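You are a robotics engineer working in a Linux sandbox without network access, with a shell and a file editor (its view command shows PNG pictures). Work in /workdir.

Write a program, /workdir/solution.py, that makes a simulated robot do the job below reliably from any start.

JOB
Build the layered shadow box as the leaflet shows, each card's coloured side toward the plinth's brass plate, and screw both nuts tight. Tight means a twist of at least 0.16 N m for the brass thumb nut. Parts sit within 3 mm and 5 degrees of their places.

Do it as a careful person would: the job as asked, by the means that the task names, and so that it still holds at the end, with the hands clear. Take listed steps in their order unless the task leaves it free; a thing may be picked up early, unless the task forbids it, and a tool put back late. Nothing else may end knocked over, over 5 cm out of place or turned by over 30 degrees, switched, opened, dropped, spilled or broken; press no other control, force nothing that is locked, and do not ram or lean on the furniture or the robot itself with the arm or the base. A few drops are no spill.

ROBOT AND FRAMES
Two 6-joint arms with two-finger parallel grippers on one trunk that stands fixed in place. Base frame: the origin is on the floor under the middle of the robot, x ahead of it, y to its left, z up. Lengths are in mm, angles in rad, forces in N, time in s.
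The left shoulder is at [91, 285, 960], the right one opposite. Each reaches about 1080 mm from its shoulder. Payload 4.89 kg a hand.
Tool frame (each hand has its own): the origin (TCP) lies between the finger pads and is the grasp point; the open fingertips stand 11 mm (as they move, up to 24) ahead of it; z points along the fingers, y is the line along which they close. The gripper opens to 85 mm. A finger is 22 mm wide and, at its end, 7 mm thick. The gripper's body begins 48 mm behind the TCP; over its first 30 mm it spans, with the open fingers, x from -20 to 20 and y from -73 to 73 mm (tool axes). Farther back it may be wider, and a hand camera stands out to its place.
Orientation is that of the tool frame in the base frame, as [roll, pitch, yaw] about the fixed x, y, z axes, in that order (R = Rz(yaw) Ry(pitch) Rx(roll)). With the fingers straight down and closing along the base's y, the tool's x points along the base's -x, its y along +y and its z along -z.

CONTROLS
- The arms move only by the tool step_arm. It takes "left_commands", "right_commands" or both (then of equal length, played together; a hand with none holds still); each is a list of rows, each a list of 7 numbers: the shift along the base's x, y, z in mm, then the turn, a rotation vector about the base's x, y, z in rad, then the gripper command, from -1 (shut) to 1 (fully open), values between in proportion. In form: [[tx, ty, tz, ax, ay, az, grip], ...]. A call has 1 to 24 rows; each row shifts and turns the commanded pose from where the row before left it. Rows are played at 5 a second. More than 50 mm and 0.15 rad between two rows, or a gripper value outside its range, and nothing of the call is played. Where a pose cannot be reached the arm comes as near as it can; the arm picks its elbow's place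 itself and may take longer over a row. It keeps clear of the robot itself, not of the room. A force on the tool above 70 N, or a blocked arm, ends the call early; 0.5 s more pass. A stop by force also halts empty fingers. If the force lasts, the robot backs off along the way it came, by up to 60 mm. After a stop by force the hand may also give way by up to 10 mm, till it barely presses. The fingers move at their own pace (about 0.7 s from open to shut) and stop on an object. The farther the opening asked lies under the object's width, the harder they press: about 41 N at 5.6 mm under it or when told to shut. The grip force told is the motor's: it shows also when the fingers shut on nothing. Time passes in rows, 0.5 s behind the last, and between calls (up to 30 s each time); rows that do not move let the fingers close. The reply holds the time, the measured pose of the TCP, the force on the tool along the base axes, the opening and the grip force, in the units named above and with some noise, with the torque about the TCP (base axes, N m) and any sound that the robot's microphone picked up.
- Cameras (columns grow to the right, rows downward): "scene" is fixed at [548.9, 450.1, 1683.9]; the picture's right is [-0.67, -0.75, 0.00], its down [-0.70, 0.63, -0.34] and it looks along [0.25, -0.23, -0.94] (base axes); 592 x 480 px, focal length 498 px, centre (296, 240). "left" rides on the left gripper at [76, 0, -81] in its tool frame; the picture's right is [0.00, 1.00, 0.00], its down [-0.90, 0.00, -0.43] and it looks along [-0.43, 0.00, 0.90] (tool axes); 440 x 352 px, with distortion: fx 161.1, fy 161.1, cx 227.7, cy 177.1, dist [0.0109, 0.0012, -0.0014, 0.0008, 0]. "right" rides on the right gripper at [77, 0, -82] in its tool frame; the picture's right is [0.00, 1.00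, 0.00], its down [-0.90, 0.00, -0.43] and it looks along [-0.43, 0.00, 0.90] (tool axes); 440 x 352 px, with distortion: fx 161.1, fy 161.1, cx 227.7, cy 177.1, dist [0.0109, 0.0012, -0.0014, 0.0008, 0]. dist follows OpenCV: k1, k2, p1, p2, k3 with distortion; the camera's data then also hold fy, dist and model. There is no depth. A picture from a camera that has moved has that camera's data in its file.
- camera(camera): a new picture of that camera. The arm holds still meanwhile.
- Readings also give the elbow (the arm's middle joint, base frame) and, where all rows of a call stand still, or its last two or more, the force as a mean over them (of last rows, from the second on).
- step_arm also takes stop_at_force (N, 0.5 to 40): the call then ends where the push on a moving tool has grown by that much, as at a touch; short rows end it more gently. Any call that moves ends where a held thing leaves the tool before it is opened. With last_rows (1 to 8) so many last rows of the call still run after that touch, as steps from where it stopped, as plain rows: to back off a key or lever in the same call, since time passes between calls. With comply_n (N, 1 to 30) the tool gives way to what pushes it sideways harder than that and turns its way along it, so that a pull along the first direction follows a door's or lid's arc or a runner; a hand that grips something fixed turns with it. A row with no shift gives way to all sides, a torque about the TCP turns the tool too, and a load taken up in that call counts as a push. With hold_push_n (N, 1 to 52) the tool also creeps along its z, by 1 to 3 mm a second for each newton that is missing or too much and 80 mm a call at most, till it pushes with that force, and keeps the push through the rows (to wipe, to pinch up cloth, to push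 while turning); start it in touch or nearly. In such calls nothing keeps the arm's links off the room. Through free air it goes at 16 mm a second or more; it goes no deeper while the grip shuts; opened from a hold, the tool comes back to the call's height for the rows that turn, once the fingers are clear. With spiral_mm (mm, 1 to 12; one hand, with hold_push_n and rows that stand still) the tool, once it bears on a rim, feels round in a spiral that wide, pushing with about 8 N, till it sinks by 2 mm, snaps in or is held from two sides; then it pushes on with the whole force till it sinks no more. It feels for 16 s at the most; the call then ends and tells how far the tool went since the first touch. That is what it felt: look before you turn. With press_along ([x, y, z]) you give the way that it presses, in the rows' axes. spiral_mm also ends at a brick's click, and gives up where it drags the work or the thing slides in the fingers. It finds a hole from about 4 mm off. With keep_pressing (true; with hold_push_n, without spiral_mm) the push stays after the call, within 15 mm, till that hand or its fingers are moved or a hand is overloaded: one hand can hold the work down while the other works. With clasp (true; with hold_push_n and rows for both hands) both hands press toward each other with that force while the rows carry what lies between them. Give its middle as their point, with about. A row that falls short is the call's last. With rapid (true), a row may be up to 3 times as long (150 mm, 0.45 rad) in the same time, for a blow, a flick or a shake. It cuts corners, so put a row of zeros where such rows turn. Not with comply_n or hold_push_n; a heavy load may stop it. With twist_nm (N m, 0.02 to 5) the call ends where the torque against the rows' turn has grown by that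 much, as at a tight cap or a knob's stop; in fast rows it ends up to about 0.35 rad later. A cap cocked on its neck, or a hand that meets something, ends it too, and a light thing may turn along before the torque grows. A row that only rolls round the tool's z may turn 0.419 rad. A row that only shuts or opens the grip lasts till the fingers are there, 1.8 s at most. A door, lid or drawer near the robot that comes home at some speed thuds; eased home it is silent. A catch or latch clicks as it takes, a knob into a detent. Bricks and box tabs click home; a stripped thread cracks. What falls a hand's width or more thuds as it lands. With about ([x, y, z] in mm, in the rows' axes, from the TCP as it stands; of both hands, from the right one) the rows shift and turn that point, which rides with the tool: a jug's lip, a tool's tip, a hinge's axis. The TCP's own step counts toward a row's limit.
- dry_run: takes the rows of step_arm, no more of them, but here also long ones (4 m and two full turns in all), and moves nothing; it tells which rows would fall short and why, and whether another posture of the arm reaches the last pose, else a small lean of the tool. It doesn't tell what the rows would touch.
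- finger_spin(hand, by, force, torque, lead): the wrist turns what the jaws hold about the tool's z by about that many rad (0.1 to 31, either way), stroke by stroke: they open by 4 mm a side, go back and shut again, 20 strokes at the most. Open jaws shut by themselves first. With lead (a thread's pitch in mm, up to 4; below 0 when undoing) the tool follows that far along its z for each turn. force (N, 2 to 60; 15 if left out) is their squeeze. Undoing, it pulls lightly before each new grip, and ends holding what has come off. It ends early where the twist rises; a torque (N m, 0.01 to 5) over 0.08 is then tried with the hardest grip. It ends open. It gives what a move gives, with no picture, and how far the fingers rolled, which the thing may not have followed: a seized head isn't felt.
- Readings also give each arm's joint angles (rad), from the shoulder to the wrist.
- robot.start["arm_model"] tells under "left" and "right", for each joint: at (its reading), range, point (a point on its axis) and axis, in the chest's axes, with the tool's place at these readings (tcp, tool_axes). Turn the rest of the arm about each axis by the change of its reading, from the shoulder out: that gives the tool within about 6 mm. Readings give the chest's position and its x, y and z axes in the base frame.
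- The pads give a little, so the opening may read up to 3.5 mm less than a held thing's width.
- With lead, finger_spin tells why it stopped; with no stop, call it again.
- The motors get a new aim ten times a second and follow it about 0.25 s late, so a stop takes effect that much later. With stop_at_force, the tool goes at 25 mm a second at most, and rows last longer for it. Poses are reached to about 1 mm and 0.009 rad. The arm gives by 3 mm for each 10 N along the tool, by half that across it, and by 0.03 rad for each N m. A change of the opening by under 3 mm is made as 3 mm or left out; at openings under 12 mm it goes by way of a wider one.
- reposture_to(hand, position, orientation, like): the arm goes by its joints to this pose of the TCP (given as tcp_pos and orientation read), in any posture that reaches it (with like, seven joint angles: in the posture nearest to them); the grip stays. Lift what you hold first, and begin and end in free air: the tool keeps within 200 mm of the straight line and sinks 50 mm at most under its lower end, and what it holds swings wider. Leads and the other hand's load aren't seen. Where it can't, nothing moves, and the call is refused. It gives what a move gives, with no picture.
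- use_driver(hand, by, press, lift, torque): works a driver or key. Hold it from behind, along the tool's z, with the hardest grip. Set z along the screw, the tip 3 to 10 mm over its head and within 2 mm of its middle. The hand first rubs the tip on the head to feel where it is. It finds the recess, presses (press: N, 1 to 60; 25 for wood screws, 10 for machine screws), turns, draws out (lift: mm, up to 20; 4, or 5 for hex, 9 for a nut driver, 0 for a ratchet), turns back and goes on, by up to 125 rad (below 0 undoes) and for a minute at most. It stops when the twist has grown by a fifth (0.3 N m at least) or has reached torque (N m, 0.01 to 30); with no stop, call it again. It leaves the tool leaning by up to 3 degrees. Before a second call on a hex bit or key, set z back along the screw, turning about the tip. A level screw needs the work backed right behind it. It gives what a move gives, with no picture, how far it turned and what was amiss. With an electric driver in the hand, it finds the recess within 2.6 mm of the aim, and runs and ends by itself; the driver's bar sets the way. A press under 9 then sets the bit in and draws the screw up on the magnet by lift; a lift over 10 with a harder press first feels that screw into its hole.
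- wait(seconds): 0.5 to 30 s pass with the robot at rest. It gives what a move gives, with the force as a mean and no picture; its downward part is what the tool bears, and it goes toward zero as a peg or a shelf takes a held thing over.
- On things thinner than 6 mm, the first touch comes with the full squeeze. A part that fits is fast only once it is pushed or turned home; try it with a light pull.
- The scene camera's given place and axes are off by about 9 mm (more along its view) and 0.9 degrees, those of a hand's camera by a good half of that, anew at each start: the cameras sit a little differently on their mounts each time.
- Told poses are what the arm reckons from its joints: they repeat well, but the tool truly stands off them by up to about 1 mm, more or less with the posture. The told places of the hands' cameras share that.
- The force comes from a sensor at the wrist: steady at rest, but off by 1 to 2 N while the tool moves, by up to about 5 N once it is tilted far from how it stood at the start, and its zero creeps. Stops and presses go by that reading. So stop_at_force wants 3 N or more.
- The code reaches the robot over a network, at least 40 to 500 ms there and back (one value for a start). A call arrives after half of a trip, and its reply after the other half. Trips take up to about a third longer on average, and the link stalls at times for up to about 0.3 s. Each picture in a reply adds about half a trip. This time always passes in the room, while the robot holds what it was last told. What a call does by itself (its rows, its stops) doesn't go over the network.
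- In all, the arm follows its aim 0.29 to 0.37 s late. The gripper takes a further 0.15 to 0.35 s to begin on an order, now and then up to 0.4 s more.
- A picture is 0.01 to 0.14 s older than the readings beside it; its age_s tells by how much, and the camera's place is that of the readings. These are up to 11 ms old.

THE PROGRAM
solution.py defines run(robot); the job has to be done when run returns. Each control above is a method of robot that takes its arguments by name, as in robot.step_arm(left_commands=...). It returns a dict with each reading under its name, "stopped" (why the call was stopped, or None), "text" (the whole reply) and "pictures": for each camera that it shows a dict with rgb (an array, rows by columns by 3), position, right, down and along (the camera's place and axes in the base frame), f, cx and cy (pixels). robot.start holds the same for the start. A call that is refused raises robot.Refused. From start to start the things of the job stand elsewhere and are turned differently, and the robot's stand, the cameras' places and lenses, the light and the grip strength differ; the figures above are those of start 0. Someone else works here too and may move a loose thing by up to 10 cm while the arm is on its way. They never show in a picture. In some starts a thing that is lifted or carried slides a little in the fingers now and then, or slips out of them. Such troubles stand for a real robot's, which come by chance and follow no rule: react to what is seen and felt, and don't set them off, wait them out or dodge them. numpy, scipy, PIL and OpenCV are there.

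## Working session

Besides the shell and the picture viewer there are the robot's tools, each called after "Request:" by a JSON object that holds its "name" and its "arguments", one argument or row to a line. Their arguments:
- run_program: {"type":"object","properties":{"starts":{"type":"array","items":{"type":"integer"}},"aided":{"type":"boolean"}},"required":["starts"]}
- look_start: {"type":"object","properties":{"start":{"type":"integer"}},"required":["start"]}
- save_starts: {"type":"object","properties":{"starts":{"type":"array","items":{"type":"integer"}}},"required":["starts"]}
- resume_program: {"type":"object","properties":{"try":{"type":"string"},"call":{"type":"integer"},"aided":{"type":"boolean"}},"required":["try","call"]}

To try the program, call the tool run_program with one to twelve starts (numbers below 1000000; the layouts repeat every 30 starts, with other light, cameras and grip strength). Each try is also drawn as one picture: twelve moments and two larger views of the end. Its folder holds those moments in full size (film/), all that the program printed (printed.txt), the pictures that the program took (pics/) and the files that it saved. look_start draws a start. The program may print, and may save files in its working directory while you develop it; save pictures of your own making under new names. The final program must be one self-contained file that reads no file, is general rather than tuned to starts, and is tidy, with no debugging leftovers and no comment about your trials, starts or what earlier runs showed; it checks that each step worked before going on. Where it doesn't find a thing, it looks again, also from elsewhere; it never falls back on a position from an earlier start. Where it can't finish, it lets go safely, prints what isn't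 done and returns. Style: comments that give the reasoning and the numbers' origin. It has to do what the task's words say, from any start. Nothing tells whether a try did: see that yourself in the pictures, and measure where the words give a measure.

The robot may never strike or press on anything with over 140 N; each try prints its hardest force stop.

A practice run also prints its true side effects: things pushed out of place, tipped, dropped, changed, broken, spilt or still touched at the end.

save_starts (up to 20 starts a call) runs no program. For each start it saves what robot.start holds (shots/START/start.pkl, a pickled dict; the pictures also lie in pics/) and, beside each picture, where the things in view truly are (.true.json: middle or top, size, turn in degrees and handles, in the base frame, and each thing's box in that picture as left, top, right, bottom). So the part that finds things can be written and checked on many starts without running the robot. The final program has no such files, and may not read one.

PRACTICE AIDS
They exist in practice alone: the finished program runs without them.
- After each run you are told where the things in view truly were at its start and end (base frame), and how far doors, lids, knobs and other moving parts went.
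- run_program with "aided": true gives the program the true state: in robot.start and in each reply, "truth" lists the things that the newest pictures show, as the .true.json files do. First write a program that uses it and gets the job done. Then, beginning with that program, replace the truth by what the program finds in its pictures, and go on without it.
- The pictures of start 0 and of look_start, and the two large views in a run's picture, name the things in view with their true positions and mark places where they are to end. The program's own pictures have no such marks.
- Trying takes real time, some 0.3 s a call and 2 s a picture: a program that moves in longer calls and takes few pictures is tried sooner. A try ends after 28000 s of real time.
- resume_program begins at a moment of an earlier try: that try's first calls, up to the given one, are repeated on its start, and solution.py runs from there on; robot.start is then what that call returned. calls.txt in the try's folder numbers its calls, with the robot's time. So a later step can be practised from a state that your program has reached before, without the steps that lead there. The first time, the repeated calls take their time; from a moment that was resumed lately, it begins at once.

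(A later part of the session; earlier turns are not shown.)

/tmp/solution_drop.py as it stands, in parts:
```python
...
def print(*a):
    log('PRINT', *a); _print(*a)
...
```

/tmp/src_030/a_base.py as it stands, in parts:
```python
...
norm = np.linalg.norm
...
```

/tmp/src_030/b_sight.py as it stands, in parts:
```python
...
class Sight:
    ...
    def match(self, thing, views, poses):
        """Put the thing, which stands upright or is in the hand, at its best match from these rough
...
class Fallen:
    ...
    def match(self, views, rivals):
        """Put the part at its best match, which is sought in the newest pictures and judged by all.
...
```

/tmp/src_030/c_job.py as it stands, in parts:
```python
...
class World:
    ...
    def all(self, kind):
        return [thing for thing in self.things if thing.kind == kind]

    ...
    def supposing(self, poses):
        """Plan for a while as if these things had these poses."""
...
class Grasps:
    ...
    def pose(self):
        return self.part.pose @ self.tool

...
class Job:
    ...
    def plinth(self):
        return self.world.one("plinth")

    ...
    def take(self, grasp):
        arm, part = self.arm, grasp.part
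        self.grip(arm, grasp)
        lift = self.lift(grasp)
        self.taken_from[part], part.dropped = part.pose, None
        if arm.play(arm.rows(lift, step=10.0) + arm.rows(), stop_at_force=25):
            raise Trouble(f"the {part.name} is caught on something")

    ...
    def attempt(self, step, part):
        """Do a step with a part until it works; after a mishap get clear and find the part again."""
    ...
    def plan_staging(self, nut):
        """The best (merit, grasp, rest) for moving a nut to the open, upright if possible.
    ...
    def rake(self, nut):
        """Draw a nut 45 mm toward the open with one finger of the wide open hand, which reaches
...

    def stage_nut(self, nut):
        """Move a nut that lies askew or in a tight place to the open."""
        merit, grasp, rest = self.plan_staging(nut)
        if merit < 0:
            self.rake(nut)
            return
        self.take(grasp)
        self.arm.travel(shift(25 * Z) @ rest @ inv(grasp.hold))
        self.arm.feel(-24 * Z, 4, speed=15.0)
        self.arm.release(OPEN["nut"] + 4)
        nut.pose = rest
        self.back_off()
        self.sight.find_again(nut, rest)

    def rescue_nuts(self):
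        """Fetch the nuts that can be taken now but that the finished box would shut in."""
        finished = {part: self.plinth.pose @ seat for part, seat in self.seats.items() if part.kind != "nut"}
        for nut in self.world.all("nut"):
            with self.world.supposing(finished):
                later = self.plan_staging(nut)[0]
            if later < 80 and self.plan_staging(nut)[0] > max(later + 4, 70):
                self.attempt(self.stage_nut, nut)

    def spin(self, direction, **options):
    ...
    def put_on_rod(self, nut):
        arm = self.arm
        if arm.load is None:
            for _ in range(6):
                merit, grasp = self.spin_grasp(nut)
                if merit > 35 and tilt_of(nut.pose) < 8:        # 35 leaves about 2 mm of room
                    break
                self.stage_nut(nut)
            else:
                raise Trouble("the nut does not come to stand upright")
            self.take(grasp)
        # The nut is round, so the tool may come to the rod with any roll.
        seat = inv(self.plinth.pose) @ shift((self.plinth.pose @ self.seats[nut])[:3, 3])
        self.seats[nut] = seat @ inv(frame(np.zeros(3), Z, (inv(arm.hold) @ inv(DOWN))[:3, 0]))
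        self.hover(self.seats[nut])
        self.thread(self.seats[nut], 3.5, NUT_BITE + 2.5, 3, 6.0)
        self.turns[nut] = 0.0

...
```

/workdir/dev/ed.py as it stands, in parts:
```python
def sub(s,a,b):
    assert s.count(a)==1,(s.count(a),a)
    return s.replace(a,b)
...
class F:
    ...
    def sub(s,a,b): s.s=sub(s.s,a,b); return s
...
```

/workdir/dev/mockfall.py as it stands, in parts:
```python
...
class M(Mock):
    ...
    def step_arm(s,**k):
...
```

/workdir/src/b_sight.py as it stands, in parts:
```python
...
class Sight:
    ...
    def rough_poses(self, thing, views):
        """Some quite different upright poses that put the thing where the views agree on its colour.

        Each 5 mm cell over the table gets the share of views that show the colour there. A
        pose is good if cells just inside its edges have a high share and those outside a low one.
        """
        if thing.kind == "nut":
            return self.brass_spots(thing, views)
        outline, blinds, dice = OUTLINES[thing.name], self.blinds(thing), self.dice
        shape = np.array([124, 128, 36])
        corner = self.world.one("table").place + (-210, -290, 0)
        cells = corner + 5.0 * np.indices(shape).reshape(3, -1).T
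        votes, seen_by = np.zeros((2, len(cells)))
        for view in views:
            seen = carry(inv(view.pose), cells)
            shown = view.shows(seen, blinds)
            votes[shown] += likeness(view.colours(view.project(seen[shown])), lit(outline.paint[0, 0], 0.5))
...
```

Request:
{"name": "run_program", "arguments": {
  "starts": [391,394,396,399,403,407,408,409,417,418],
  "aided": false
}}

```text
start 391: the program ran to its end; ended at 168 s after 48 calls; force stops 0; side effects: none; picture: runs/030_start391/film.png
truly, at the start (base frame, mm): weighted plinth middle [855.0, 255.0, 820.0], turned -90.0 degrees; grooved side wall middle [719.0, 73.0, 799.0], turned 180.0 degrees; grooved side wall middle [659.0, 73.0, 799.0], turned 0.0 degrees; yellow sky card middle [790.0, 437.0, 799.0], turned -90.0 degrees; pink mountain card middle [795.0, 73.0, 799.0], turned -90.0 degrees; purple hill card middle [930.0, 437.0, 799.0], turned -90.0 degrees; blue sail card middle [930.0, 73.0, 799.0], turned -90.0 degrees; green tree card middle [860.0, 437.0, 799.0], turned -90.0 degrees; black grass card middle [720.0, 437.0, 799.0], turned -90.0 degrees; clear pane middle [862.0, 73.0, 799.0], turned -90.0 degrees; crested roof middle [694.0, 255.0, 768.0], turned -90.0 degrees; brass thumb nut middle [828.0, 525.0, 752.0], turned 175.0 degrees; brass thumb nut middle [825.0, 381.0, 756.0], turned 149.0 degrees
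truly, at the end (base frame, mm): weighted plinth middle [855.0, 255.0, 820.0], turned -90.0 degrees; grooved side wall middle [719.0, 73.0, 799.0], turned 180.0 degrees; grooved side wall middle [659.0, 73.0, 799.0], turned 0.0 degrees; yellow sky card middle [790.0, 437.0, 799.0], turned -90.0 degrees; pink mountain card middle [795.0, 73.0, 799.0], turned -90.0 degrees; purple hill card middle [930.0, 437.0, 799.0], turned -90.0 degrees; blue sail card middle [930.0, 73.0, 799.0], turned -90.0 degrees; green tree card middle [860.0, 437.0, 799.0], turned -90.0 degrees; black grass card middle [720.0, 437.0, 799.0], turned -90.0 degrees; clear pane middle [862.0, 73.0, 799.0], turned -90.0 degrees; crested roof middle [694.0, 255.0, 768.0], turned -90.0 degrees; brass thumb nut middle [828.0, 525.0, 752.0], turned 175.0 degrees; brass thumb nut middle [834.0, 436.0, 756.0], turned 157.0 degrees
Trying again, because the nut is not where it was.
Trying again, because the fingers closed to 0.0 mm on the nut.
Stopped, because a nut lies where the fingers cannot get at it. Not fitted: wall, wall, yellow card, pink card, purple card, blue card, green card, black card, clear pane, roof, nut, nut.

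start 394: the program ran to its end; ended at 1042 s after 353 calls; force stops 0; side effects: none; picture: runs/030_start394/film.png
truly, at the start (base frame, mm): weighted plinth middle [855.0, 255.0, 820.0], turned -90.0 degrees; grooved side wall middle [719.0, 73.0, 799.0], turned 180.0 degrees; grooved side wall middle [659.0, 73.0, 799.0], turned 0.0 degrees; yellow sky card middle [790.0, 437.0, 799.0], turned -90.0 degrees; pink mountain card middle [795.0, 73.0, 799.0], turned -90.0 degrees; purple hill card middle [930.0, 437.0, 799.0], turned -90.0 degrees; blue sail card middle [930.0, 73.0, 799.0], turned -90.0 degrees; green tree card middle [860.0, 437.0, 799.0], turned -90.0 degrees; black grass card middle [720.0, 437.0, 799.0], turned -90.0 degrees; clear pane middle [862.0, 73.0, 799.0], turned -90.0 degrees; crested roof middle [694.0, 255.0, 768.0], turned -90.0 degrees; brass thumb nut middle [818.0, 557.0, 747.0], turned 111.0 degrees; brass thumb nut middle [601.0, 510.0, 749.0], turned 160.0 degrees
truly, at the end (base frame, mm): weighted plinth middle [852.0, 253.0, 820.0], turned -88.0 degrees; grooved side wall middle [854.0, 186.0, 819.0], turned 92.0 degrees; grooved side wall middle [849.0, 320.0, 819.0], turned -88.0 degrees; yellow sky card middle [894.0, 254.0, 819.0], turned -88.0 degrees; pink mountain card middle [880.0, 254.0, 819.0], turned -88.0 degrees; purple hill card middle [865.0, 254.0, 819.0], turned -88.0 degrees; blue sail card middle [851.0, 252.0, 819.0], turned -88.0 degrees; green tree card middle [838.0, 252.0, 819.0], turned -88.0 degrees; black grass card middle [824.0, 252.0, 819.0], turned -88.0 degrees; clear pane middle [809.0, 252.0, 819.0], turned -88.0 degrees; crested roof middle [852.0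, 253.0, 889.0], turned -88.0 degrees; brass thumb nut middle [855.0, 183.0, 885.0], turned -21.0 degrees; brass thumb nut middle [849.0, 323.0, 885.0], turned 24.0 degrees
The shadow box is built and both nuts are tight.

start 396: the program ran to its end; ended at 1113 s after 377 calls; force stops 0; side effects: none; picture: runs/030_start396/film.png
truly, at the start (base frame, mm): weighted plinth middle [855.0, 255.0, 820.0], turned -90.0 degrees; grooved side wall middle [719.0, 73.0, 799.0], turned 180.0 degrees; grooved side wall middle [659.0, 73.0, 799.0], turned 0.0 degrees; yellow sky card middle [790.0, 437.0, 799.0], turned -90.0 degrees; pink mountain card middle [795.0, 73.0, 799.0], turned -90.0 degrees; purple hill card middle [930.0, 437.0, 799.0], turned -90.0 degrees; blue sail card middle [930.0, 73.0, 799.0], turned -90.0 degrees; green tree card middle [860.0, 437.0, 799.0], turned -90.0 degrees; black grass card middle [720.0, 437.0, 799.0], turned -90.0 degrees; clear pane middle [862.0, 73.0, 799.0], turned -90.0 degrees; crested roof middle [694.0, 255.0, 768.0], turned -90.0 degrees; brass thumb nut middle [1017.0, 530.0, 747.0], turned 109.0 degrees; brass thumb nut middle [902.0, 475.0, 756.0], turned -3.0 degrees
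truly, at the end (base frame, mm): weighted plinth middle [855.0, 255.0, 820.0], turned -90.0 degrees; grooved side wall middle [855.0, 188.0, 819.0], turned 90.0 degrees; grooved side wall middle [855.0, 322.0, 819.0], turned -90.0 degrees; yellow sky card middle [897.0, 255.0, 819.0], turned -90.0 degrees; pink mountain card middle [882.0, 255.0, 819.0], turned -90.0 degrees; purple hill card middle [869.0, 256.0, 819.0], turned -90.0 degrees; blue sail card middle [855.0, 254.0, 819.0], turned -90.0 degrees; green tree card middle [841.0, 255.0, 819.0], turned -90.0 degrees; black grass card middle [827.0, 255.0, 819.0], turned -90.0 degrees; clear pane middle [813.0, 254.0, 819.0], turned -90.0 degrees; crested roof middle [854.0, 256.0, 889.0], turned 90.0 degrees; brass thumb nut middle [855.0, 325.0, 885.0], turned 75.0 degrees; brass thumb nut middle [855.0, 185.0, 885.0], turned 41.0 degrees
Trying again, because the roof is not where it was.
The shadow box is built and both nuts are tight.

start 399: the program ran to its end; ended at 1102 s after 383 calls; force stops 0; side effects: none; picture: runs/030_start399/film.png
truly, at the start (base frame, mm): weighted plinth middle [905.0, 305.0, 820.0], turned -90.0 degrees; grooved side wall middle [769.0, 123.0, 799.0], turned 180.0 degrees; grooved side wall middle [709.0, 123.0, 799.0], turned 0.0 degrees; yellow sky card middle [840.0, 487.0, 799.0], turned -90.0 degrees; pink mountain card middle [845.0, 123.0, 799.0], turned -90.0 degrees; purple hill card middle [980.0, 487.0, 799.0], turned -90.0 degrees; blue sail card middle [980.0, 123.0, 799.0], turned -90.0 degrees; green tree card middle [910.0, 487.0, 799.0], turned -90.0 degrees; black grass card middle [770.0, 487.0, 799.0], turned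 -90.0 degrees; clear pane middle [912.0, 123.0, 799.0], turned -90.0 degrees; crested roof middle [744.0, 305.0, 768.0], turned -90.0 degrees; brass thumb nut middle [948.0, 514.0, 756.0], turned 10.0 degrees; brass thumb nut middle [727.0, 516.0, 756.0], turned 81.0 degrees
truly, at the end (base frame, mm): weighted plinth middle [877.0, 307.0, 820.0], turned -86.0 degrees; grooved side wall middle [882.0, 240.0, 819.0], turned 94.0 degrees; grooved side wall middle [872.0, 374.0, 819.0], turned -86.0 degrees; yellow sky card middle [919.0, 311.0, 819.0], turned -86.0 degrees; pink mountain card middle [904.0, 309.0, 819.0], turned -86.0 degrees; purple hill card middle [891.0, 309.0, 819.0], turned -86.0 degrees; blue sail card middle [877.0, 307.0, 819.0], turned -86.0 degrees; green tree card middle [863.0, 306.0, 819.0], turned -86.0 degrees; black grass card middle [849.0, 305.0, 819.0], turned -86.0 degrees; clear pane middle [835.0, 305.0, 819.0], turned 94.0 degrees; crested roof middle [876.0, 308.0, 889.0], turned -86.0 degrees; brass thumb nut middle [882.0, 237.0, 885.0], turned -5.0 degrees; brass thumb nut middle [872.0, 377.0, 885.0], turned 56.0 degrees
The shadow box is built and both nuts are tight.

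start 403: the program ran to its end; ended at 1158 s after 442 calls; force stops 0; side effects: none; picture: runs/030_start403/film.png
truly, at the start (base frame, mm): weighted plinth middle [838.0, 320.0, 820.0], turned 86.0 degrees; grooved side wall middle [719.0, 123.0, 799.0], turned 180.0 degrees; grooved side wall middle [659.0, 123.0, 799.0], turned 0.0 degrees; yellow sky card middle [790.0, 487.0, 799.0], turned -90.0 degrees; pink mountain card middle [795.0, 123.0, 799.0], turned -90.0 degrees; purple hill card middle [930.0, 487.0, 799.0], turned -90.0 degrees; blue sail card middle [930.0, 123.0, 799.0], turned -90.0 degrees; green tree card middle [860.0, 487.0, 799.0], turned -90.0 degrees; black grass card middle [720.0, 487.0, 799.0], turned -90.0 degrees; clear pane middle [862.0, 123.0, 799.0], turned -90.0 degrees; crested roof middle [694.0, 305.0, 768.0], turned -90.0 degrees; brass thumb nut middle [624.0, 534.0, 756.0], turned -155.0 degrees; brass thumb nut middle [687.0, 549.0, 756.0], turned 141.0 degrees
truly, at the end (base frame, mm): weighted plinth middle [837.0, 320.0, 820.0], turned 87.0 degrees; grooved side wall middle [834.0, 253.0, 819.0], turned 87.0 degrees; grooved side wall middle [840.0, 386.0, 819.0], turned -92.0 degrees; yellow sky card middle [796.0, 322.0, 819.0], turned 87.0 degrees; pink mountain card middle [809.0, 321.0, 819.0], turned 87.0 degrees; purple hill card middle [823.0, 320.0, 819.0], turned 87.0 degrees; blue sail card middle [837.0, 320.0, 819.0], turned 88.0 degrees; green tree card middle [851.0, 319.0, 819.0], turned 88.0 degrees; black grass card middle [865.0, 318.0, 819.0], turned 87.0 degrees; clear pane middle [878.0, 318.0, 819.0], turned 87.0 degrees; crested roof middle [836.0, 320.0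, 889.0], turned 87.0 degrees; brass thumb nut middle [834.0, 250.0, 885.0], turned -128.0 degrees; brass thumb nut middle [840.0, 389.0, 885.0], turned -56.0 degrees; cream project board middle [790.0, 305.0, 754.0], turned -90.0 degrees
Looking for it, because the purple card slipped out of the fingers.
Trying again, because the nut is not where it was.
Looking for it, because the nut slipped out of the fingers.
The shadow box is built and both nuts are tight.

start 407: the program ran to its end; ended at 1046 s after 373 calls; force stops 1, the hardest at 70 N; side effects: none; picture: runs/030_start407/film.png
truly, at the start (base frame, mm): weighted plinth middle [853.0, 259.0, 820.0], turned -90.0 degrees; grooved side wall middle [717.0, 77.0, 799.0], turned -180.0 degrees; grooved side wall middle [657.0, 77.0, 799.0], turned 0.0 degrees; yellow sky card middle [788.0, 441.0, 799.0], turned -90.0 degrees; pink mountain card middle [793.0, 77.0, 799.0], turned -90.0 degrees; purple hill card middle [928.0, 442.0, 799.0], turned -90.0 degrees; blue sail card middle [928.0, 78.0, 799.0], turned -90.0 degrees; green tree card middle [858.0, 441.0, 799.0], turned -90.0 degrees; black grass card middle [718.0, 441.0, 799.0], turned -90.0 degrees; clear pane middle [860.0, 77.0, 799.0], turned -90.0 degrees; crested roof middle [685.0, 214.0, 768.0], turned -176.0 degrees; brass thumb nut middle [947.0, 553.0, 747.0], turned 22.0 degrees; brass thumb nut middle [613.0, 318.0, 756.0], turned 60.0 degrees
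truly, at the end (base frame, mm): weighted plinth middle [860.0, 269.0, 820.0], turned -90.0 degrees; grooved side wall middle [860.0, 202.0, 819.0], turned 90.0 degrees; grooved side wall middle [860.0, 336.0, 819.0], turned -90.0 degrees; yellow sky card middle [901.0, 269.0, 819.0], turned -90.0 degrees; pink mountain card middle [888.0, 269.0, 819.0], turned -90.0 degrees; purple hill card middle [874.0, 269.0, 819.0], turned -90.0 degrees; blue sail card middle [860.0, 269.0, 819.0], turned -90.0 degrees; green tree card middle [846.0, 270.0, 819.0], turned -90.0 degrees; black grass card middle [832.0, 270.0, 819.0], turned -90.0 degrees; clear pane middle [818.0, 270.0, 819.0], turned -90.0 degrees; crested roof middle [860.0, 268.0, 889.0], turned 89.0 degrees; brass thumb nut middle [859.0, 199.0, 885.0], turned -48.0 degrees; brass thumb nut middle [860.0, 339.0, 885.0], turned 36.0 degrees
Looking for it, because the green card slipped out of the fingers.
Trying again, because the roof is caught on something.
Looking for it, because the nut slipped out of the fingers.
The shadow box is built and both nuts are tight.

start 408: the program ran to its end; ended at 1198 s after 403 calls; force stops 0; side effects: none; picture: runs/030_start408/film.png
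truly, at the start (base frame, mm): weighted plinth middle [870.0, 242.0, 820.0], turned -176.0 degrees; grooved side wall middle [719.0, 73.0, 799.0], turned 180.0 degrees; grooved side wall middle [659.0, 73.0, 799.0], turned 0.0 degrees; yellow sky card middle [790.0, 437.0, 799.0], turned -90.0 degrees; pink mountain card middle [795.0, 73.0, 799.0], turned -90.0 degrees; purple hill card middle [930.0, 437.0, 799.0], turned -90.0 degrees; blue sail card middle [930.0, 73.0, 799.0], turned -90.0 degrees; green tree card middle [860.0, 437.0, 799.0], turned -90.0 degrees; black grass card middle [720.0, 437.0, 799.0], turned -90.0 degrees; clear pane middle [862.0, 73.0, 799.0], turned -90.0 degrees; crested roof middle [694.0, 255.0, 768.0], turned -90.0 degrees; brass thumb nut middle [626.0, 524.0, 752.0], turned 1.0 degrees; brass thumb nut middle [678.0, 480.0, 756.0], turned -142.0 degrees; cream project board middle [790.0, 255.0, 754.0], turned -90.0 degrees
truly, at the end (base frame, mm): weighted plinth middle [864.0, 258.0, 820.0], turned -91.0 degrees; grooved side wall middle [865.0, 325.0, 819.0], turned -92.0 degrees; grooved side wall middle [862.0, 191.0, 819.0], turned 89.0 degrees; yellow sky card middle [906.0, 257.0, 819.0], turned -91.0 degrees; pink mountain card middle [892.0, 257.0, 819.0], turned -91.0 degrees; purple hill card middle [877.0, 258.0, 819.0], turned -92.0 degrees; blue sail card middle [864.0, 257.0, 819.0], turned -91.0 degrees; green tree card middle [850.0, 259.0, 819.0], turned -91.0 degrees; black grass card middle [836.0, 259.0, 819.0], turned -91.0 degrees; clear pane middle [822.0, 259.0, 819.0], turned -91.0 degrees; crested roof middle [864.0, 258.0, 889.0], turned 89.0 degrees; brass thumb nut middle [866.0, 328.0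, 885.0], turned -66.0 degrees; brass thumb nut middle [862.0, 188.0, 885.0], turned -165.0 degrees
Looking for it, because the green card slipped out of the fingers.
The shadow box is built and both nuts are tight.

start 409: the program ran to its end; ended at 954 s after 339 calls; force stops 0; side effects: none; picture: runs/030_start409/film.png
truly, at the start (base frame, mm): weighted plinth middle [855.0, 355.0, 820.0], turned -90.0 degrees; grooved side wall middle [719.0, 173.0, 799.0], turned 180.0 degrees; grooved side wall middle [659.0, 173.0, 799.0], turned 0.0 degrees; yellow sky card middle [790.0, 537.0, 799.0], turned -90.0 degrees; pink mountain card middle [795.0, 173.0, 799.0], turned -90.0 degrees; purple hill card middle [930.0, 537.0, 799.0], turned -90.0 degrees; blue sail card middle [930.0, 173.0, 799.0], turned -90.0 degrees; green tree card middle [860.0, 537.0, 799.0], turned -90.0 degrees; black grass card middle [720.0, 537.0, 799.0], turned -90.0 degrees; clear pane middle [862.0, 173.0, 799.0], turned -90.0 degrees; crested roof middle [694.0, 355.0, 768.0], turned -90.0 degrees; brass thumb nut middle [682.0, 505.0, 756.0], turned 76.0 degrees; brass thumb nut middle [601.0, 549.0, 751.0], turned -105.0 degrees
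truly, at the end (base frame, mm): weighted plinth middle [855.0, 355.0, 820.0], turned -89.0 degrees; grooved side wall middle [855.0, 288.0, 819.0], turned 91.0 degrees; grooved side wall middle [854.0, 422.0, 819.0], turned -90.0 degrees; yellow sky card middle [896.0, 355.0, 819.0], turned -90.0 degrees; pink mountain card middle [883.0, 355.0, 819.0], turned -90.0 degrees; purple hill card middle [869.0, 355.0, 819.0], turned -90.0 degrees; blue sail card middle [855.0, 355.0, 819.0], turned -90.0 degrees; green tree card middle [841.0, 355.0, 819.0], turned -90.0 degrees; black grass card middle [826.0, 355.0, 819.0], turned -90.0 degrees; clear pane middle [812.0, 355.0, 819.0], turned -90.0 degrees; crested roof middle [854.0, 356.0, 889.0], turned 91.0 degrees; brass thumb nut middle [854.0, 425.0, 885.0], turned 36.0 degrees; brass thumb nut middle [855.0, 285.0, 885.0], turned 101.0 degrees; red hole punch knob middle [820.0, -440.0, 848.0], slid to -0.0 (shut 0.0, open 12.0); cream project board middle [790.0, 355.0, 754.0], turned -90.0 degrees
truly, parts that move: red hole punch knob slides from 0 (shut) to 12 (open) mm: -0 at the start, -0 to -0 on the way, -0 at the end
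The shadow box is built and both nuts are tight.

start 417: the program ran to its end; ended at 968 s after 345 calls; force stops 0; side effects: none; picture: runs/030_start417/film.png
truly, at the start (base frame, mm): weighted plinth middle [905.0, 305.0, 820.0], turned -90.0 degrees; grooved side wall middle [769.0, 123.0, 799.0], turned 180.0 degrees; grooved side wall middle [709.0, 123.0, 799.0], turned 0.0 degrees; yellow sky card middle [840.0, 487.0, 799.0], turned -90.0 degrees; pink mountain card middle [845.0, 123.0, 799.0], turned -90.0 degrees; purple hill card middle [980.0, 487.0, 799.0], turned -90.0 degrees; blue sail card middle [980.0, 123.0, 799.0], turned -90.0 degrees; green tree card middle [910.0, 487.0, 799.0], turned -90.0 degrees; black grass card middle [770.0, 487.0, 799.0], turned -90.0 degrees; clear pane middle [912.0, 123.0, 799.0], turned -90.0 degrees; crested roof middle [744.0, 305.0, 768.0], turned -90.0 degrees; brass thumb nut middle [707.0, 458.0, 756.0], turned 79.0 degrees; brass thumb nut middle [652.0, 556.0, 751.0], turned -126.0 degrees
truly, at the end (base frame, mm): weighted plinth middle [876.0, 304.0, 820.0], turned -88.0 degrees; grooved side wall middle [878.0, 237.0, 819.0], turned 91.0 degrees; grooved side wall middle [874.0, 371.0, 819.0], turned -88.0 degrees; yellow sky card middle [918.0, 305.0, 819.0], turned -89.0 degrees; pink mountain card middle [904.0, 304.0, 819.0], turned -89.0 degrees; purple hill card middle [890.0, 304.0, 819.0], turned -88.0 degrees; blue sail card middle [876.0, 304.0, 819.0], turned -88.0 degrees; green tree card middle [862.0, 304.0, 819.0], turned -88.0 degrees; black grass card middle [847.0, 304.0, 819.0], turned -88.0 degrees; clear pane middle [833.0, 303.0, 819.0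], turned -88.0 degrees; crested roof middle [875.0, 305.0, 889.0], turned 92.0 degrees; brass thumb nut middle [874.0, 374.0, 885.0], turned 47.0 degrees; brass thumb nut middle [878.0, 234.0, 885.0], turned 24.0 degrees
The shadow box is built and both nuts are tight.

start 418: the program ran to its end; ended at 1025 s after 382 calls; force stops 0; side effects: none; picture: runs/030_start418/film.png
truly, at the start (base frame, mm): weighted plinth middle [855.0, 255.0, 820.0], turned -90.0 degrees; grooved side wall middle [719.0, 73.0, 799.0], turned 180.0 degrees; grooved side wall middle [659.0, 73.0, 799.0], turned 0.0 degrees; yellow sky card middle [790.0, 437.0, 799.0], turned -90.0 degrees; pink mountain card middle [795.0, 73.0, 799.0], turned -90.0 degrees; purple hill card middle [930.0, 437.0, 799.0], turned -90.0 degrees; blue sail card middle [930.0, 73.0, 799.0], turned -90.0 degrees; green tree card middle [860.0, 437.0, 799.0], turned -90.0 degrees; black grass card middle [720.0, 437.0, 799.0], turned -90.0 degrees; clear pane middle [862.0, 73.0, 799.0], turned -90.0 degrees; crested roof middle [694.0, 255.0, 768.0], turned -90.0 degrees; brass thumb nut middle [623.0, 500.0, 756.0], turned 79.0 degrees; brass thumb nut middle [953.0, 309.0, 756.0], turned -164.0 degrees
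truly, at the end (base frame, mm): weighted plinth middle [855.0, 255.0, 820.0], turned -90.0 degrees; grooved side wall middle [855.0, 189.0, 819.0], turned 90.0 degrees; grooved side wall middle [855.0, 322.0, 819.0], turned -90.0 degrees; yellow sky card middle [897.0, 256.0, 819.0], turned -90.0 degrees; pink mountain card middle [883.0, 255.0, 819.0], turned -90.0 degrees; purple hill card middle [869.0, 255.0, 819.0], turned -90.0 degrees; blue sail card middle [856.0, 255.0, 819.0], turned -90.0 degrees; green tree card middle [841.0, 255.0, 819.0], turned -90.0 degrees; black grass card middle [827.0, 255.0, 819.0], turned -90.0 degrees; clear pane middle [813.0, 255.0, 819.0], turned -90.0 degrees; crested roof middle [855.0, 255.0, 889.0], turned -90.0 degrees; brass thumb nut middle [855.0, 325.0, 885.0], turned 53.0 degrees; brass thumb nut middle [855.0, 185.0, 885.0], turned 161.0 degrees
Trying again, because the green card is not where it was.
Trying again, because the nut is not where it was.
The shadow box is built and both nuts are tight.
```

```bash
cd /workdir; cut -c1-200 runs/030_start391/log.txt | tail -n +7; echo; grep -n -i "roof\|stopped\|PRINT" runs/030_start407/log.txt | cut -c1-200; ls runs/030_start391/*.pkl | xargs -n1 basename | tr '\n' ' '
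```

```text
t=29 #5 match True wall [659.8  72.8 799.5] yaw -0.2 tilt 0.0 sup 0.55  (17s)
t=29 #5 match True nut [826.1 381.6 756.5] yaw 1.0 tilt 0.0 sup 0.85  (5s)
t=69 #7 match True nut [825.3 381.1 756.5] yaw -0.1 tilt 0.0 sup 0.94  (0s)
t=69 #7 hunt True nut [825.3 381.1 756.5] yaw -0.1 tilt 0.0 sup 0.94  (30s)
t=69 #7 match True nut [828.8 526.4 752.1] yaw -100.0 tilt 69.4 sup 0.84  (1s)
t=90 #9 match True nut [830.1 523.6 752.3] yaw -67.5 tilt 92.3 sup 0.87  (2s)
t=90 #9 hunt True nut [830.1 523.6 752.3] yaw -67.5 tilt 92.3 sup 0.87  (29s)
t=105 #10 confirm False nut [825.3 381.1 756.5] yaw -0.1 tilt 0.0 sup 0.00  (1s)
t=105 #10 stage_nut raised nut [825.3 381.1 756.5] yaw -0.1 tilt 0.0 sup 0.00  (12s)
PRINT Trying again, because the nut is not where it was.
t=119 #12 match True nut [825.6 380.9 756.5] yaw -0.3 tilt 0.0 sup 0.93  (0s)
t=119 #12 find_again  nut [825.6 380.9 756.5] yaw -0.3 tilt 0.0 sup 0.93  (7s)
t=125 #13 confirm True nut [825.6 380.9 756.5] yaw -0.3 tilt 0.0 sup 0.00  (1s)
t=136 #13 stage_nut raised nut [825.6 380.9 756.5] yaw -0.3 tilt 0.0 sup 0.00  (13s)
PRINT Trying again, because the fingers closed to 0.0 mm on the nut.
t=150 #15 match True nut [830.2 429.6 761. ] yaw 104.1 tilt 69.0 sup 0.79  (0s)
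t=150 #15 find_again  nut [830.2 429.6 761. ] yaw 104.1 tilt 69.0 sup 0.79  (8s)
t=150 #15 rake raised nut [830.2 429.6 761. ] yaw 104.1 tilt 69.0 sup 0.79  (1s)
t=150 #15 stage_nut raised nut [830.2 429.6 761. ] yaw 104.1 tilt 69.0 sup 0.79  (11s)
PRINT Stopped, because a nut lies where the fingers cannot get at it. Not fitted: wall, wall, yellow card, pink card, purple card, blue card, green card, black card, clear pane, roof, nut, nut.

3:t=25 #5 match True roof [683.9 214.3 768. ] yaw 3.7 tilt 0.0 sup 0.54  (24s)
4:t=25 #5 match False roof [868.1 259.6 768. ] yaw -90.3 tilt 0.0 sup 0.23  (24s)
16:   t=107.1 stopped: stopped in row 6 (left hand): the force on the tool changed by as much as was asked; the c tcp [853.3 327.5 969.5]
21:   t=155.6 stopped: stopped in row 6 (left hand): the force on the tool changed by as much as was asked; the c tcp [851.7 192.1 970.9]
39:   t=345.4 stopped: stopped in row 7 (left hand): the held thing left the tool; the commanded pose is now the  tcp [ 817.7  391.3 1004.8]
40:PRINT Looking for it, because the green card slipped out of the fingers.
54:t=525 #59 confirm True roof [684.9 214.  768. ] yaw 3.8 tilt 0.0 sup 0.64  (1s)
55:   t=535.7 stopped: stopped in row 1 (left hand): the force on the tool passed its limit at 70 N (the readings tcp [682.5 213.4 787.8]
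56:PRINT Trying again, because the roof is caught on something.
57:t=549 #61 check_load True roof [852.7 260.7 926.2] yaw -89.8 tilt 1.1 sup 0.31  (6s)
58:t=552 #63 check_load True roof [857.2 259.5 925.1] yaw -89.8 tilt 0.3 sup 0.30  (2s)
59:   t=570.7 stopped: stopped in row 14 (left hand): the force on the tool changed by as much as was asked; the  tcp [857.8 258.2 917.6]
60:t=571 #63 thread_roof  roof [857.9 259.6 898.6] yaw -89.7 tilt 0.2 sup 0.30  (16s)
61:t=574 #65 height_over_seat 2.6 roof [857.2 260.  889. ] yaw -89.5 tilt 0.0 sup 0.48  (2s)
62:   t=581.8 stopped: stopped in row 23 (left hand): the force on the tool changed by as much as was asked; the  tcp [857.1 260.5 932.7]
63:t=583 #65 press_home True roof [857.2 260.  889. ] yaw -89.5 tilt 0.0 sup 0.48  (11s)
65:   t=598.6 stopped: stopped in row 3 (left hand): the held thing left the tool; the commanded pose is now the  tcp [616.7 316.9 799.6]
66:PRINT Looking for it, because the nut slipped out of the fingers.
71:   t=632.2 stopped: stopped in row 5 (left hand): the force on the tool changed by as much as was asked; the c tcp [856.4 329.5 917. ]
73:   t=646.7 stopped: stopped in row 3 (left hand): it sank and bears again, or is held from two sides; the comm tcp [860.8 339.6 911. ]
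74:   t=648.1 stopped: stopped in row 4 (left hand): the force on the tool changed by as much as was asked; the c tcp [860.9 339.6 910.9]
83:   t=873.3 stopped: stopped in row 6 (left hand): the force on the tool changed by as much as was asked; the c tcp [858.3 200.9 917.7]
85:   t=878.6 stopped: stopped in row 3 (left hand): it sank and bears again, or is held from two sides; the comm tcp [860.  200.  911.4]
88:PRINT The shadow box is built and both nuts are tight.
000_calibrate_left.pkl 001_calibrate_left.pkl 002_calibrate_left.pkl 003_calibrate_left.pkl 004_calibrate_left.pkl 005_calibrate_left.pkl 006_look_closely_left.pkl 007_look_closely_left.pkl 008_look_closely_left.pkl 009_look_closely_left.pkl 010_confirm_left.pkl 011_look_closely_left.pkl 012_look_closely_left.pkl 013_confirm_left.pkl 014_look_closely_left.pkl 015_look_closely_left.pkl 
```

View /workdir/runs/030_start407/film.png

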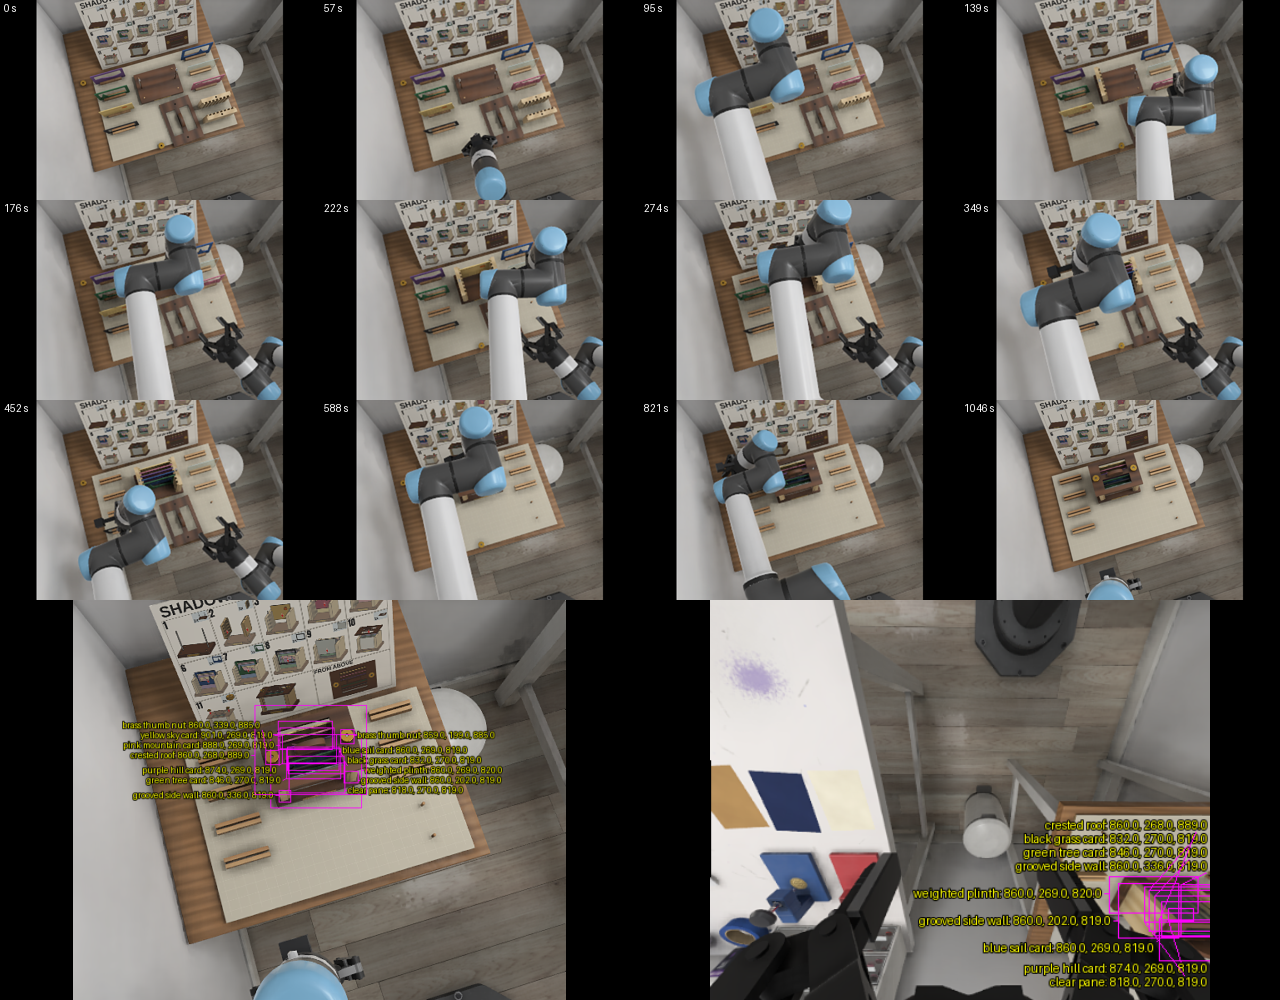

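```bash
cd /workdir; cat /tmp/m.py | head -30; python /tmp/m.py 3 030_start391:10,11,12,13,14,15; grep -n " 53[0-9]\.\| 52[0-9]\." runs/030_start407/calls.txt
```

```text
import sys,glob,pickle,cv2,numpy as np
ims=[]
for a in sys.argv[2:]:
    run,n=a.split(':')
    for k in n.split(','):
        f=glob.glob(f'/workdir/runs/{run}/{int(k):03d}_*.pkl')[0]; d=pickle.load(open(f,'rb')); im=list(d['pictures'].values())[0]['rgb'][...,::-1].copy()
        cv2.putText(im,f'{run[-3:]}:{k}',(4,14),0,.5,(0,255,255),1); ims.append(im)
c=int(sys.argv[1])
while len(ims)%c: ims.append(0*ims[0])
cv2.imwrite('/tmp/v.png',np.vstack([np.hstack(ims[i:i+c]) for i in range(0,len(ims),c)]))
263:263 525.1 s step_arm
264:264 525.3 s camera
265:265 526.8 s step_arm
266:266 528.0 s step_arm
267:267 529.2 s step_arm
268:268 530.4 s step_arm
269:269 533.3 s step_arm
270:270 534.9 s step_arm
271:271 535.7 s step_arm
272:272 536.8 s step_arm
```

View /tmp/v.png

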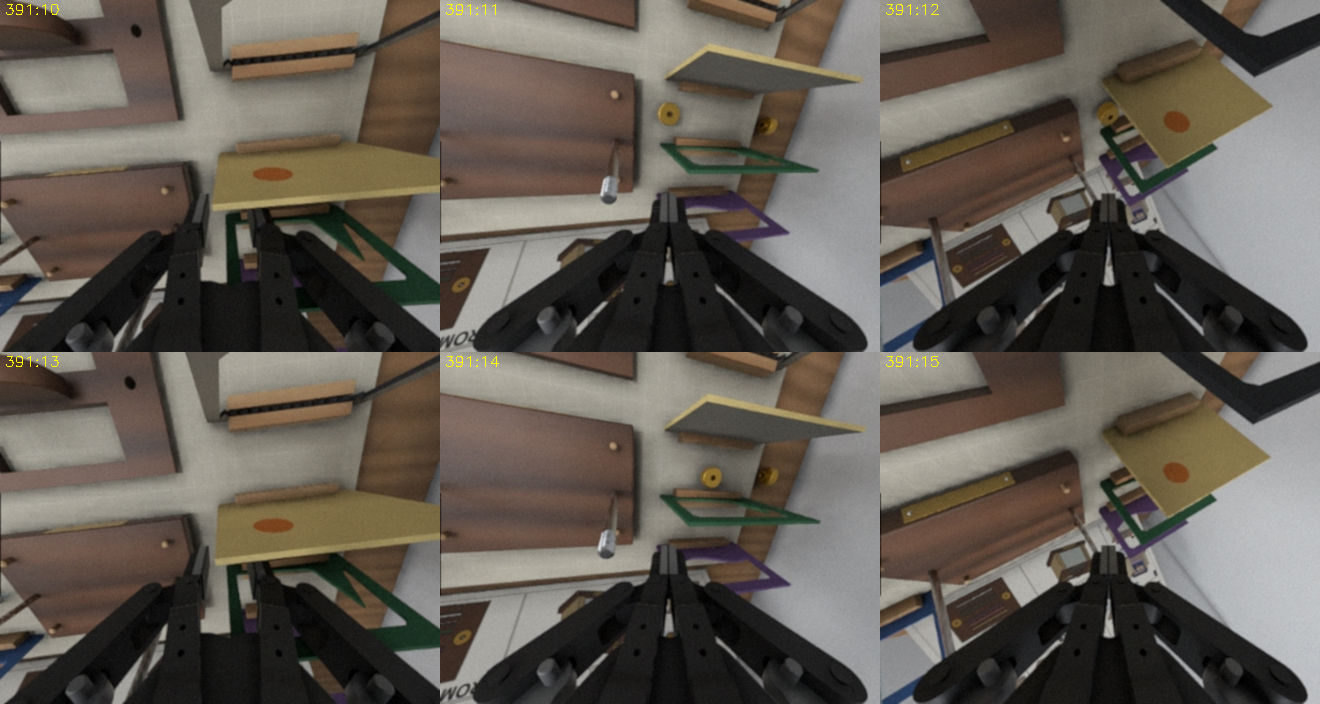

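```bash
cd /workdir; cat > solution.py <<'E'
import numpy as np
np.set_printoptions(precision=2,suppress=True,linewidth=200)
def show(tag,r):
    print(tag,np.array(r['left_tcp_pos']),np.array(r['left_orientation']),'F',np.array(r['left_ft_force']),'T',np.array(r['left_wrist_torque']),r['left_opening'],str(r['stopped'])[:300])
def run(robot):
    show('start',robot.start)
    show('grip',robot.step_arm(left_commands=[[0,0,0,0,0,0,-1]]))
    show('lift',robot.step_arm(left_commands=[[0,0,10,0,0,0,-1]]*3+[[0,0,0,0,0,0,-1]],stop_at_force=25))
    show('wait',robot.wait(seconds=1))
E
```

```text
(no output)
```

Request:
{"name": "resume_program", "arguments": {
  "try": "030_start407",
  "call": 269
}}

```text
start 407: the program ran to its end; ended at 537 s after 3 calls; force stops 1, the hardest at 70 N; side effects: scene roof is still touched; picture: runs/031_start407/film.png
truly, at the start (base frame, mm): weighted plinth middle [853.0, 259.0, 820.0], turned -90.0 degrees; grooved side wall middle [717.0, 77.0, 799.0], turned -180.0 degrees; grooved side wall middle [657.0, 77.0, 799.0], turned 0.0 degrees; yellow sky card middle [788.0, 441.0, 799.0], turned -90.0 degrees; pink mountain card middle [793.0, 77.0, 799.0], turned -90.0 degrees; purple hill card middle [928.0, 442.0, 799.0], turned -90.0 degrees; blue sail card middle [928.0, 78.0, 799.0], turned -90.0 degrees; green tree card middle [858.0, 441.0, 799.0], turned -90.0 degrees; black grass card middle [718.0, 441.0, 799.0], turned -90.0 degrees; clear pane middle [860.0, 77.0, 799.0], turned -90.0 degrees; crested roof middle [685.0, 214.0, 768.0], turned -176.0 degrees; brass thumb nut middle [947.0, 553.0, 747.0], turned 22.0 degrees; brass thumb nut middle [613.0, 318.0, 756.0], turned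 60.0 degrees
truly, at the end (base frame, mm): weighted plinth middle [857.0, 260.0, 820.0], turned -89.0 degrees; grooved side wall middle [858.0, 193.0, 819.0], turned 91.0 degrees; grooved side wall middle [857.0, 327.0, 819.0], turned -90.0 degrees; yellow sky card middle [900.0, 260.0, 819.0], turned -89.0 degrees; pink mountain card middle [885.0, 260.0, 819.0], turned -89.0 degrees; purple hill card middle [871.0, 260.0, 819.0], turned -89.0 degrees; blue sail card middle [857.0, 259.0, 819.0], turned -89.0 degrees; green tree card middle [844.0, 261.0, 819.0], turned -89.0 degrees; black grass card middle [829.0, 260.0, 819.0], turned -89.0 degrees; clear pane middle [815.0, 260.0, 819.0], turned -89.0 degrees; crested roof middle [680.0, 213.0, 772.0], turned -176.0 degrees; brass thumb nut middle [947.0, 553.0, 747.0], turned 22.0 degrees; brass thumb nut middle [617.0, 317.0, 756.0], turned 60.0 degrees; cream project board middle [788.0, 259.0, 754.0], turned -90.0 degrees; shadow box leaflet middle [1079.0, 255.0, 873.0], turned -90.0 degrees
start [684.9 213.6 788.5] [ 3.14  0.   -3.08] F [ 0.7 -0.7 -0.9] T [0.1  0.09 0.02] 29.9 None
grip [684.9 213.6 788.5] [ 3.14  0.   -3.08] F [ 0.8 -0.5 -1. ] T [0.08 0.08 0.02] 12.0 None
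lift [682.5 213.2 787.8] [ 3.14 -0.01 -3.08] F [ 0.8 -0.3 -0.8] T [0.01 0.06 0.04] 12.0 stopped in row 1 (left hand): the force on the tool passed its limit at 70 N (the readings are from after the stop); the commanded pose is now the measured one
wait [682.4 213.1 787.8] [ 3.14 -0.01 -3.08] F [ 0.4 -0.3 -1.1] T [-0.04  0.08  0.03] 12.0 None
```

```bash
cd /workdir; export OMP_NUM_THREADS=1 OPENBLAS_NUM_THREADS=1; diff -rq src /tmp/src_030; cat > /tmp/e.py <<'E'
exec(open('/workdir/dev/ed.py').read())
with F('c_job') as f:
    f.sub('''    def stage_nut(self, nut):
        """Move a nut that lies askew or in a tight place to the open."""
        merit, grasp, rest = self.plan_staging(nut)
        if merit < 0:
            self.rake(nut)
            return
        self.take(grasp)
''','''    def stage_nut(self, nut, grasp, rest):
        """Move a nut that lies askew or in a tight place to the open."""
        self.take(grasp)
''')
    f.sub('''    def rescue_nuts(self):
        """Fetch the nuts that can be taken now but that the finished box would shut in."""
        finished = {part: self.plinth.pose @ seat for part, seat in self.seats.items() if part.kind != "nut"}
        for nut in self.world.all("nut"):
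            with self.world.supposing(finished):
                later = self.plan_staging(nut)[0]
            if later < 80 and self.plan_staging(nut)[0] > max(later + 4, 70):
                self.attempt(self.stage_nut, nut)
''','''    def rescue_nut(self, nut):
        """Fetch a nut that can be taken now but that the finished box would shut in.
        A grasp with a few mm of room all round has a merit of about 80."""
        finished = {part: self.plinth.pose @ seat for part, seat in self.seats.items() if part.kind != "nut"}
        with self.world.supposing(finished):
            later = self.plan_staging(nut)[0]
        if later < 80:
            merit, grasp, rest = self.plan_staging(nut)
            if merit > max(later + 4, 70):
                self.stage_nut(nut, grasp, rest)

    def rescue_nuts(self):
        for nut in self.world.all("nut"):
            try:
                self.attempt(self.rescue_nut, nut)
            except GiveUp:
                if self.arm.load:
                    raise
                self.world.things.remove(nut)       # it is looked for again when less is in the way
''')
    f.sub('''                    break
                self.stage_nut(nut)
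            else:
''','''                    break
                merit, grasp, rest = self.plan_staging(nut)
                if merit < 0:
                    self.rake(nut)
                else:
                    self.stage_nut(nut, grasp, rest)
            else:
''')
with F('b_sight') as f:
    f.sub('''            if thing.kind == "nut":
                found = close and self.match(thing, close, pose[None])
''','''            if thing.kind == "nut":     # one that lies well off the guess may show in one picture only
                found = close and self.match(thing, close, pose[None]) and norm(thing.place - pose[:3, 3]) < 25
''')
E
python /tmp/e.py; grep -n "def stage_nut" -A16 src/c_job.py
```

```text
812:    def stage_nut(self, nut, grasp, rest):
813-        """Move a nut that lies askew or in a tight place to the open."""
814-        self.take(grasp)
815-        self.arm.travel(shift(25 * Z) @ rest @ inv(grasp.hold))
816-        self.arm.feel(-24 * Z, 4, speed=15.0)
817-        self.arm.release(OPEN["nut"] + 4)
818-        nut.pose = rest
819-        self.back_off()
820-        self.sight.find_again(nut, rest)
821-
822-    def rescue_nut(self, nut):
823-        """Fetch a nut that can be taken now but that the finished box would shut in.
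824-        A grasp with a few mm of room all round has a merit of about 80."""
825-        finished = {part: self.plinth.pose @ seat for part, seat in self.seats.items() if part.kind != "nut"}
826-        with self.world.supposing(finished):
827-            later = self.plan_staging(nut)[0]
828-        if later < 80:
```

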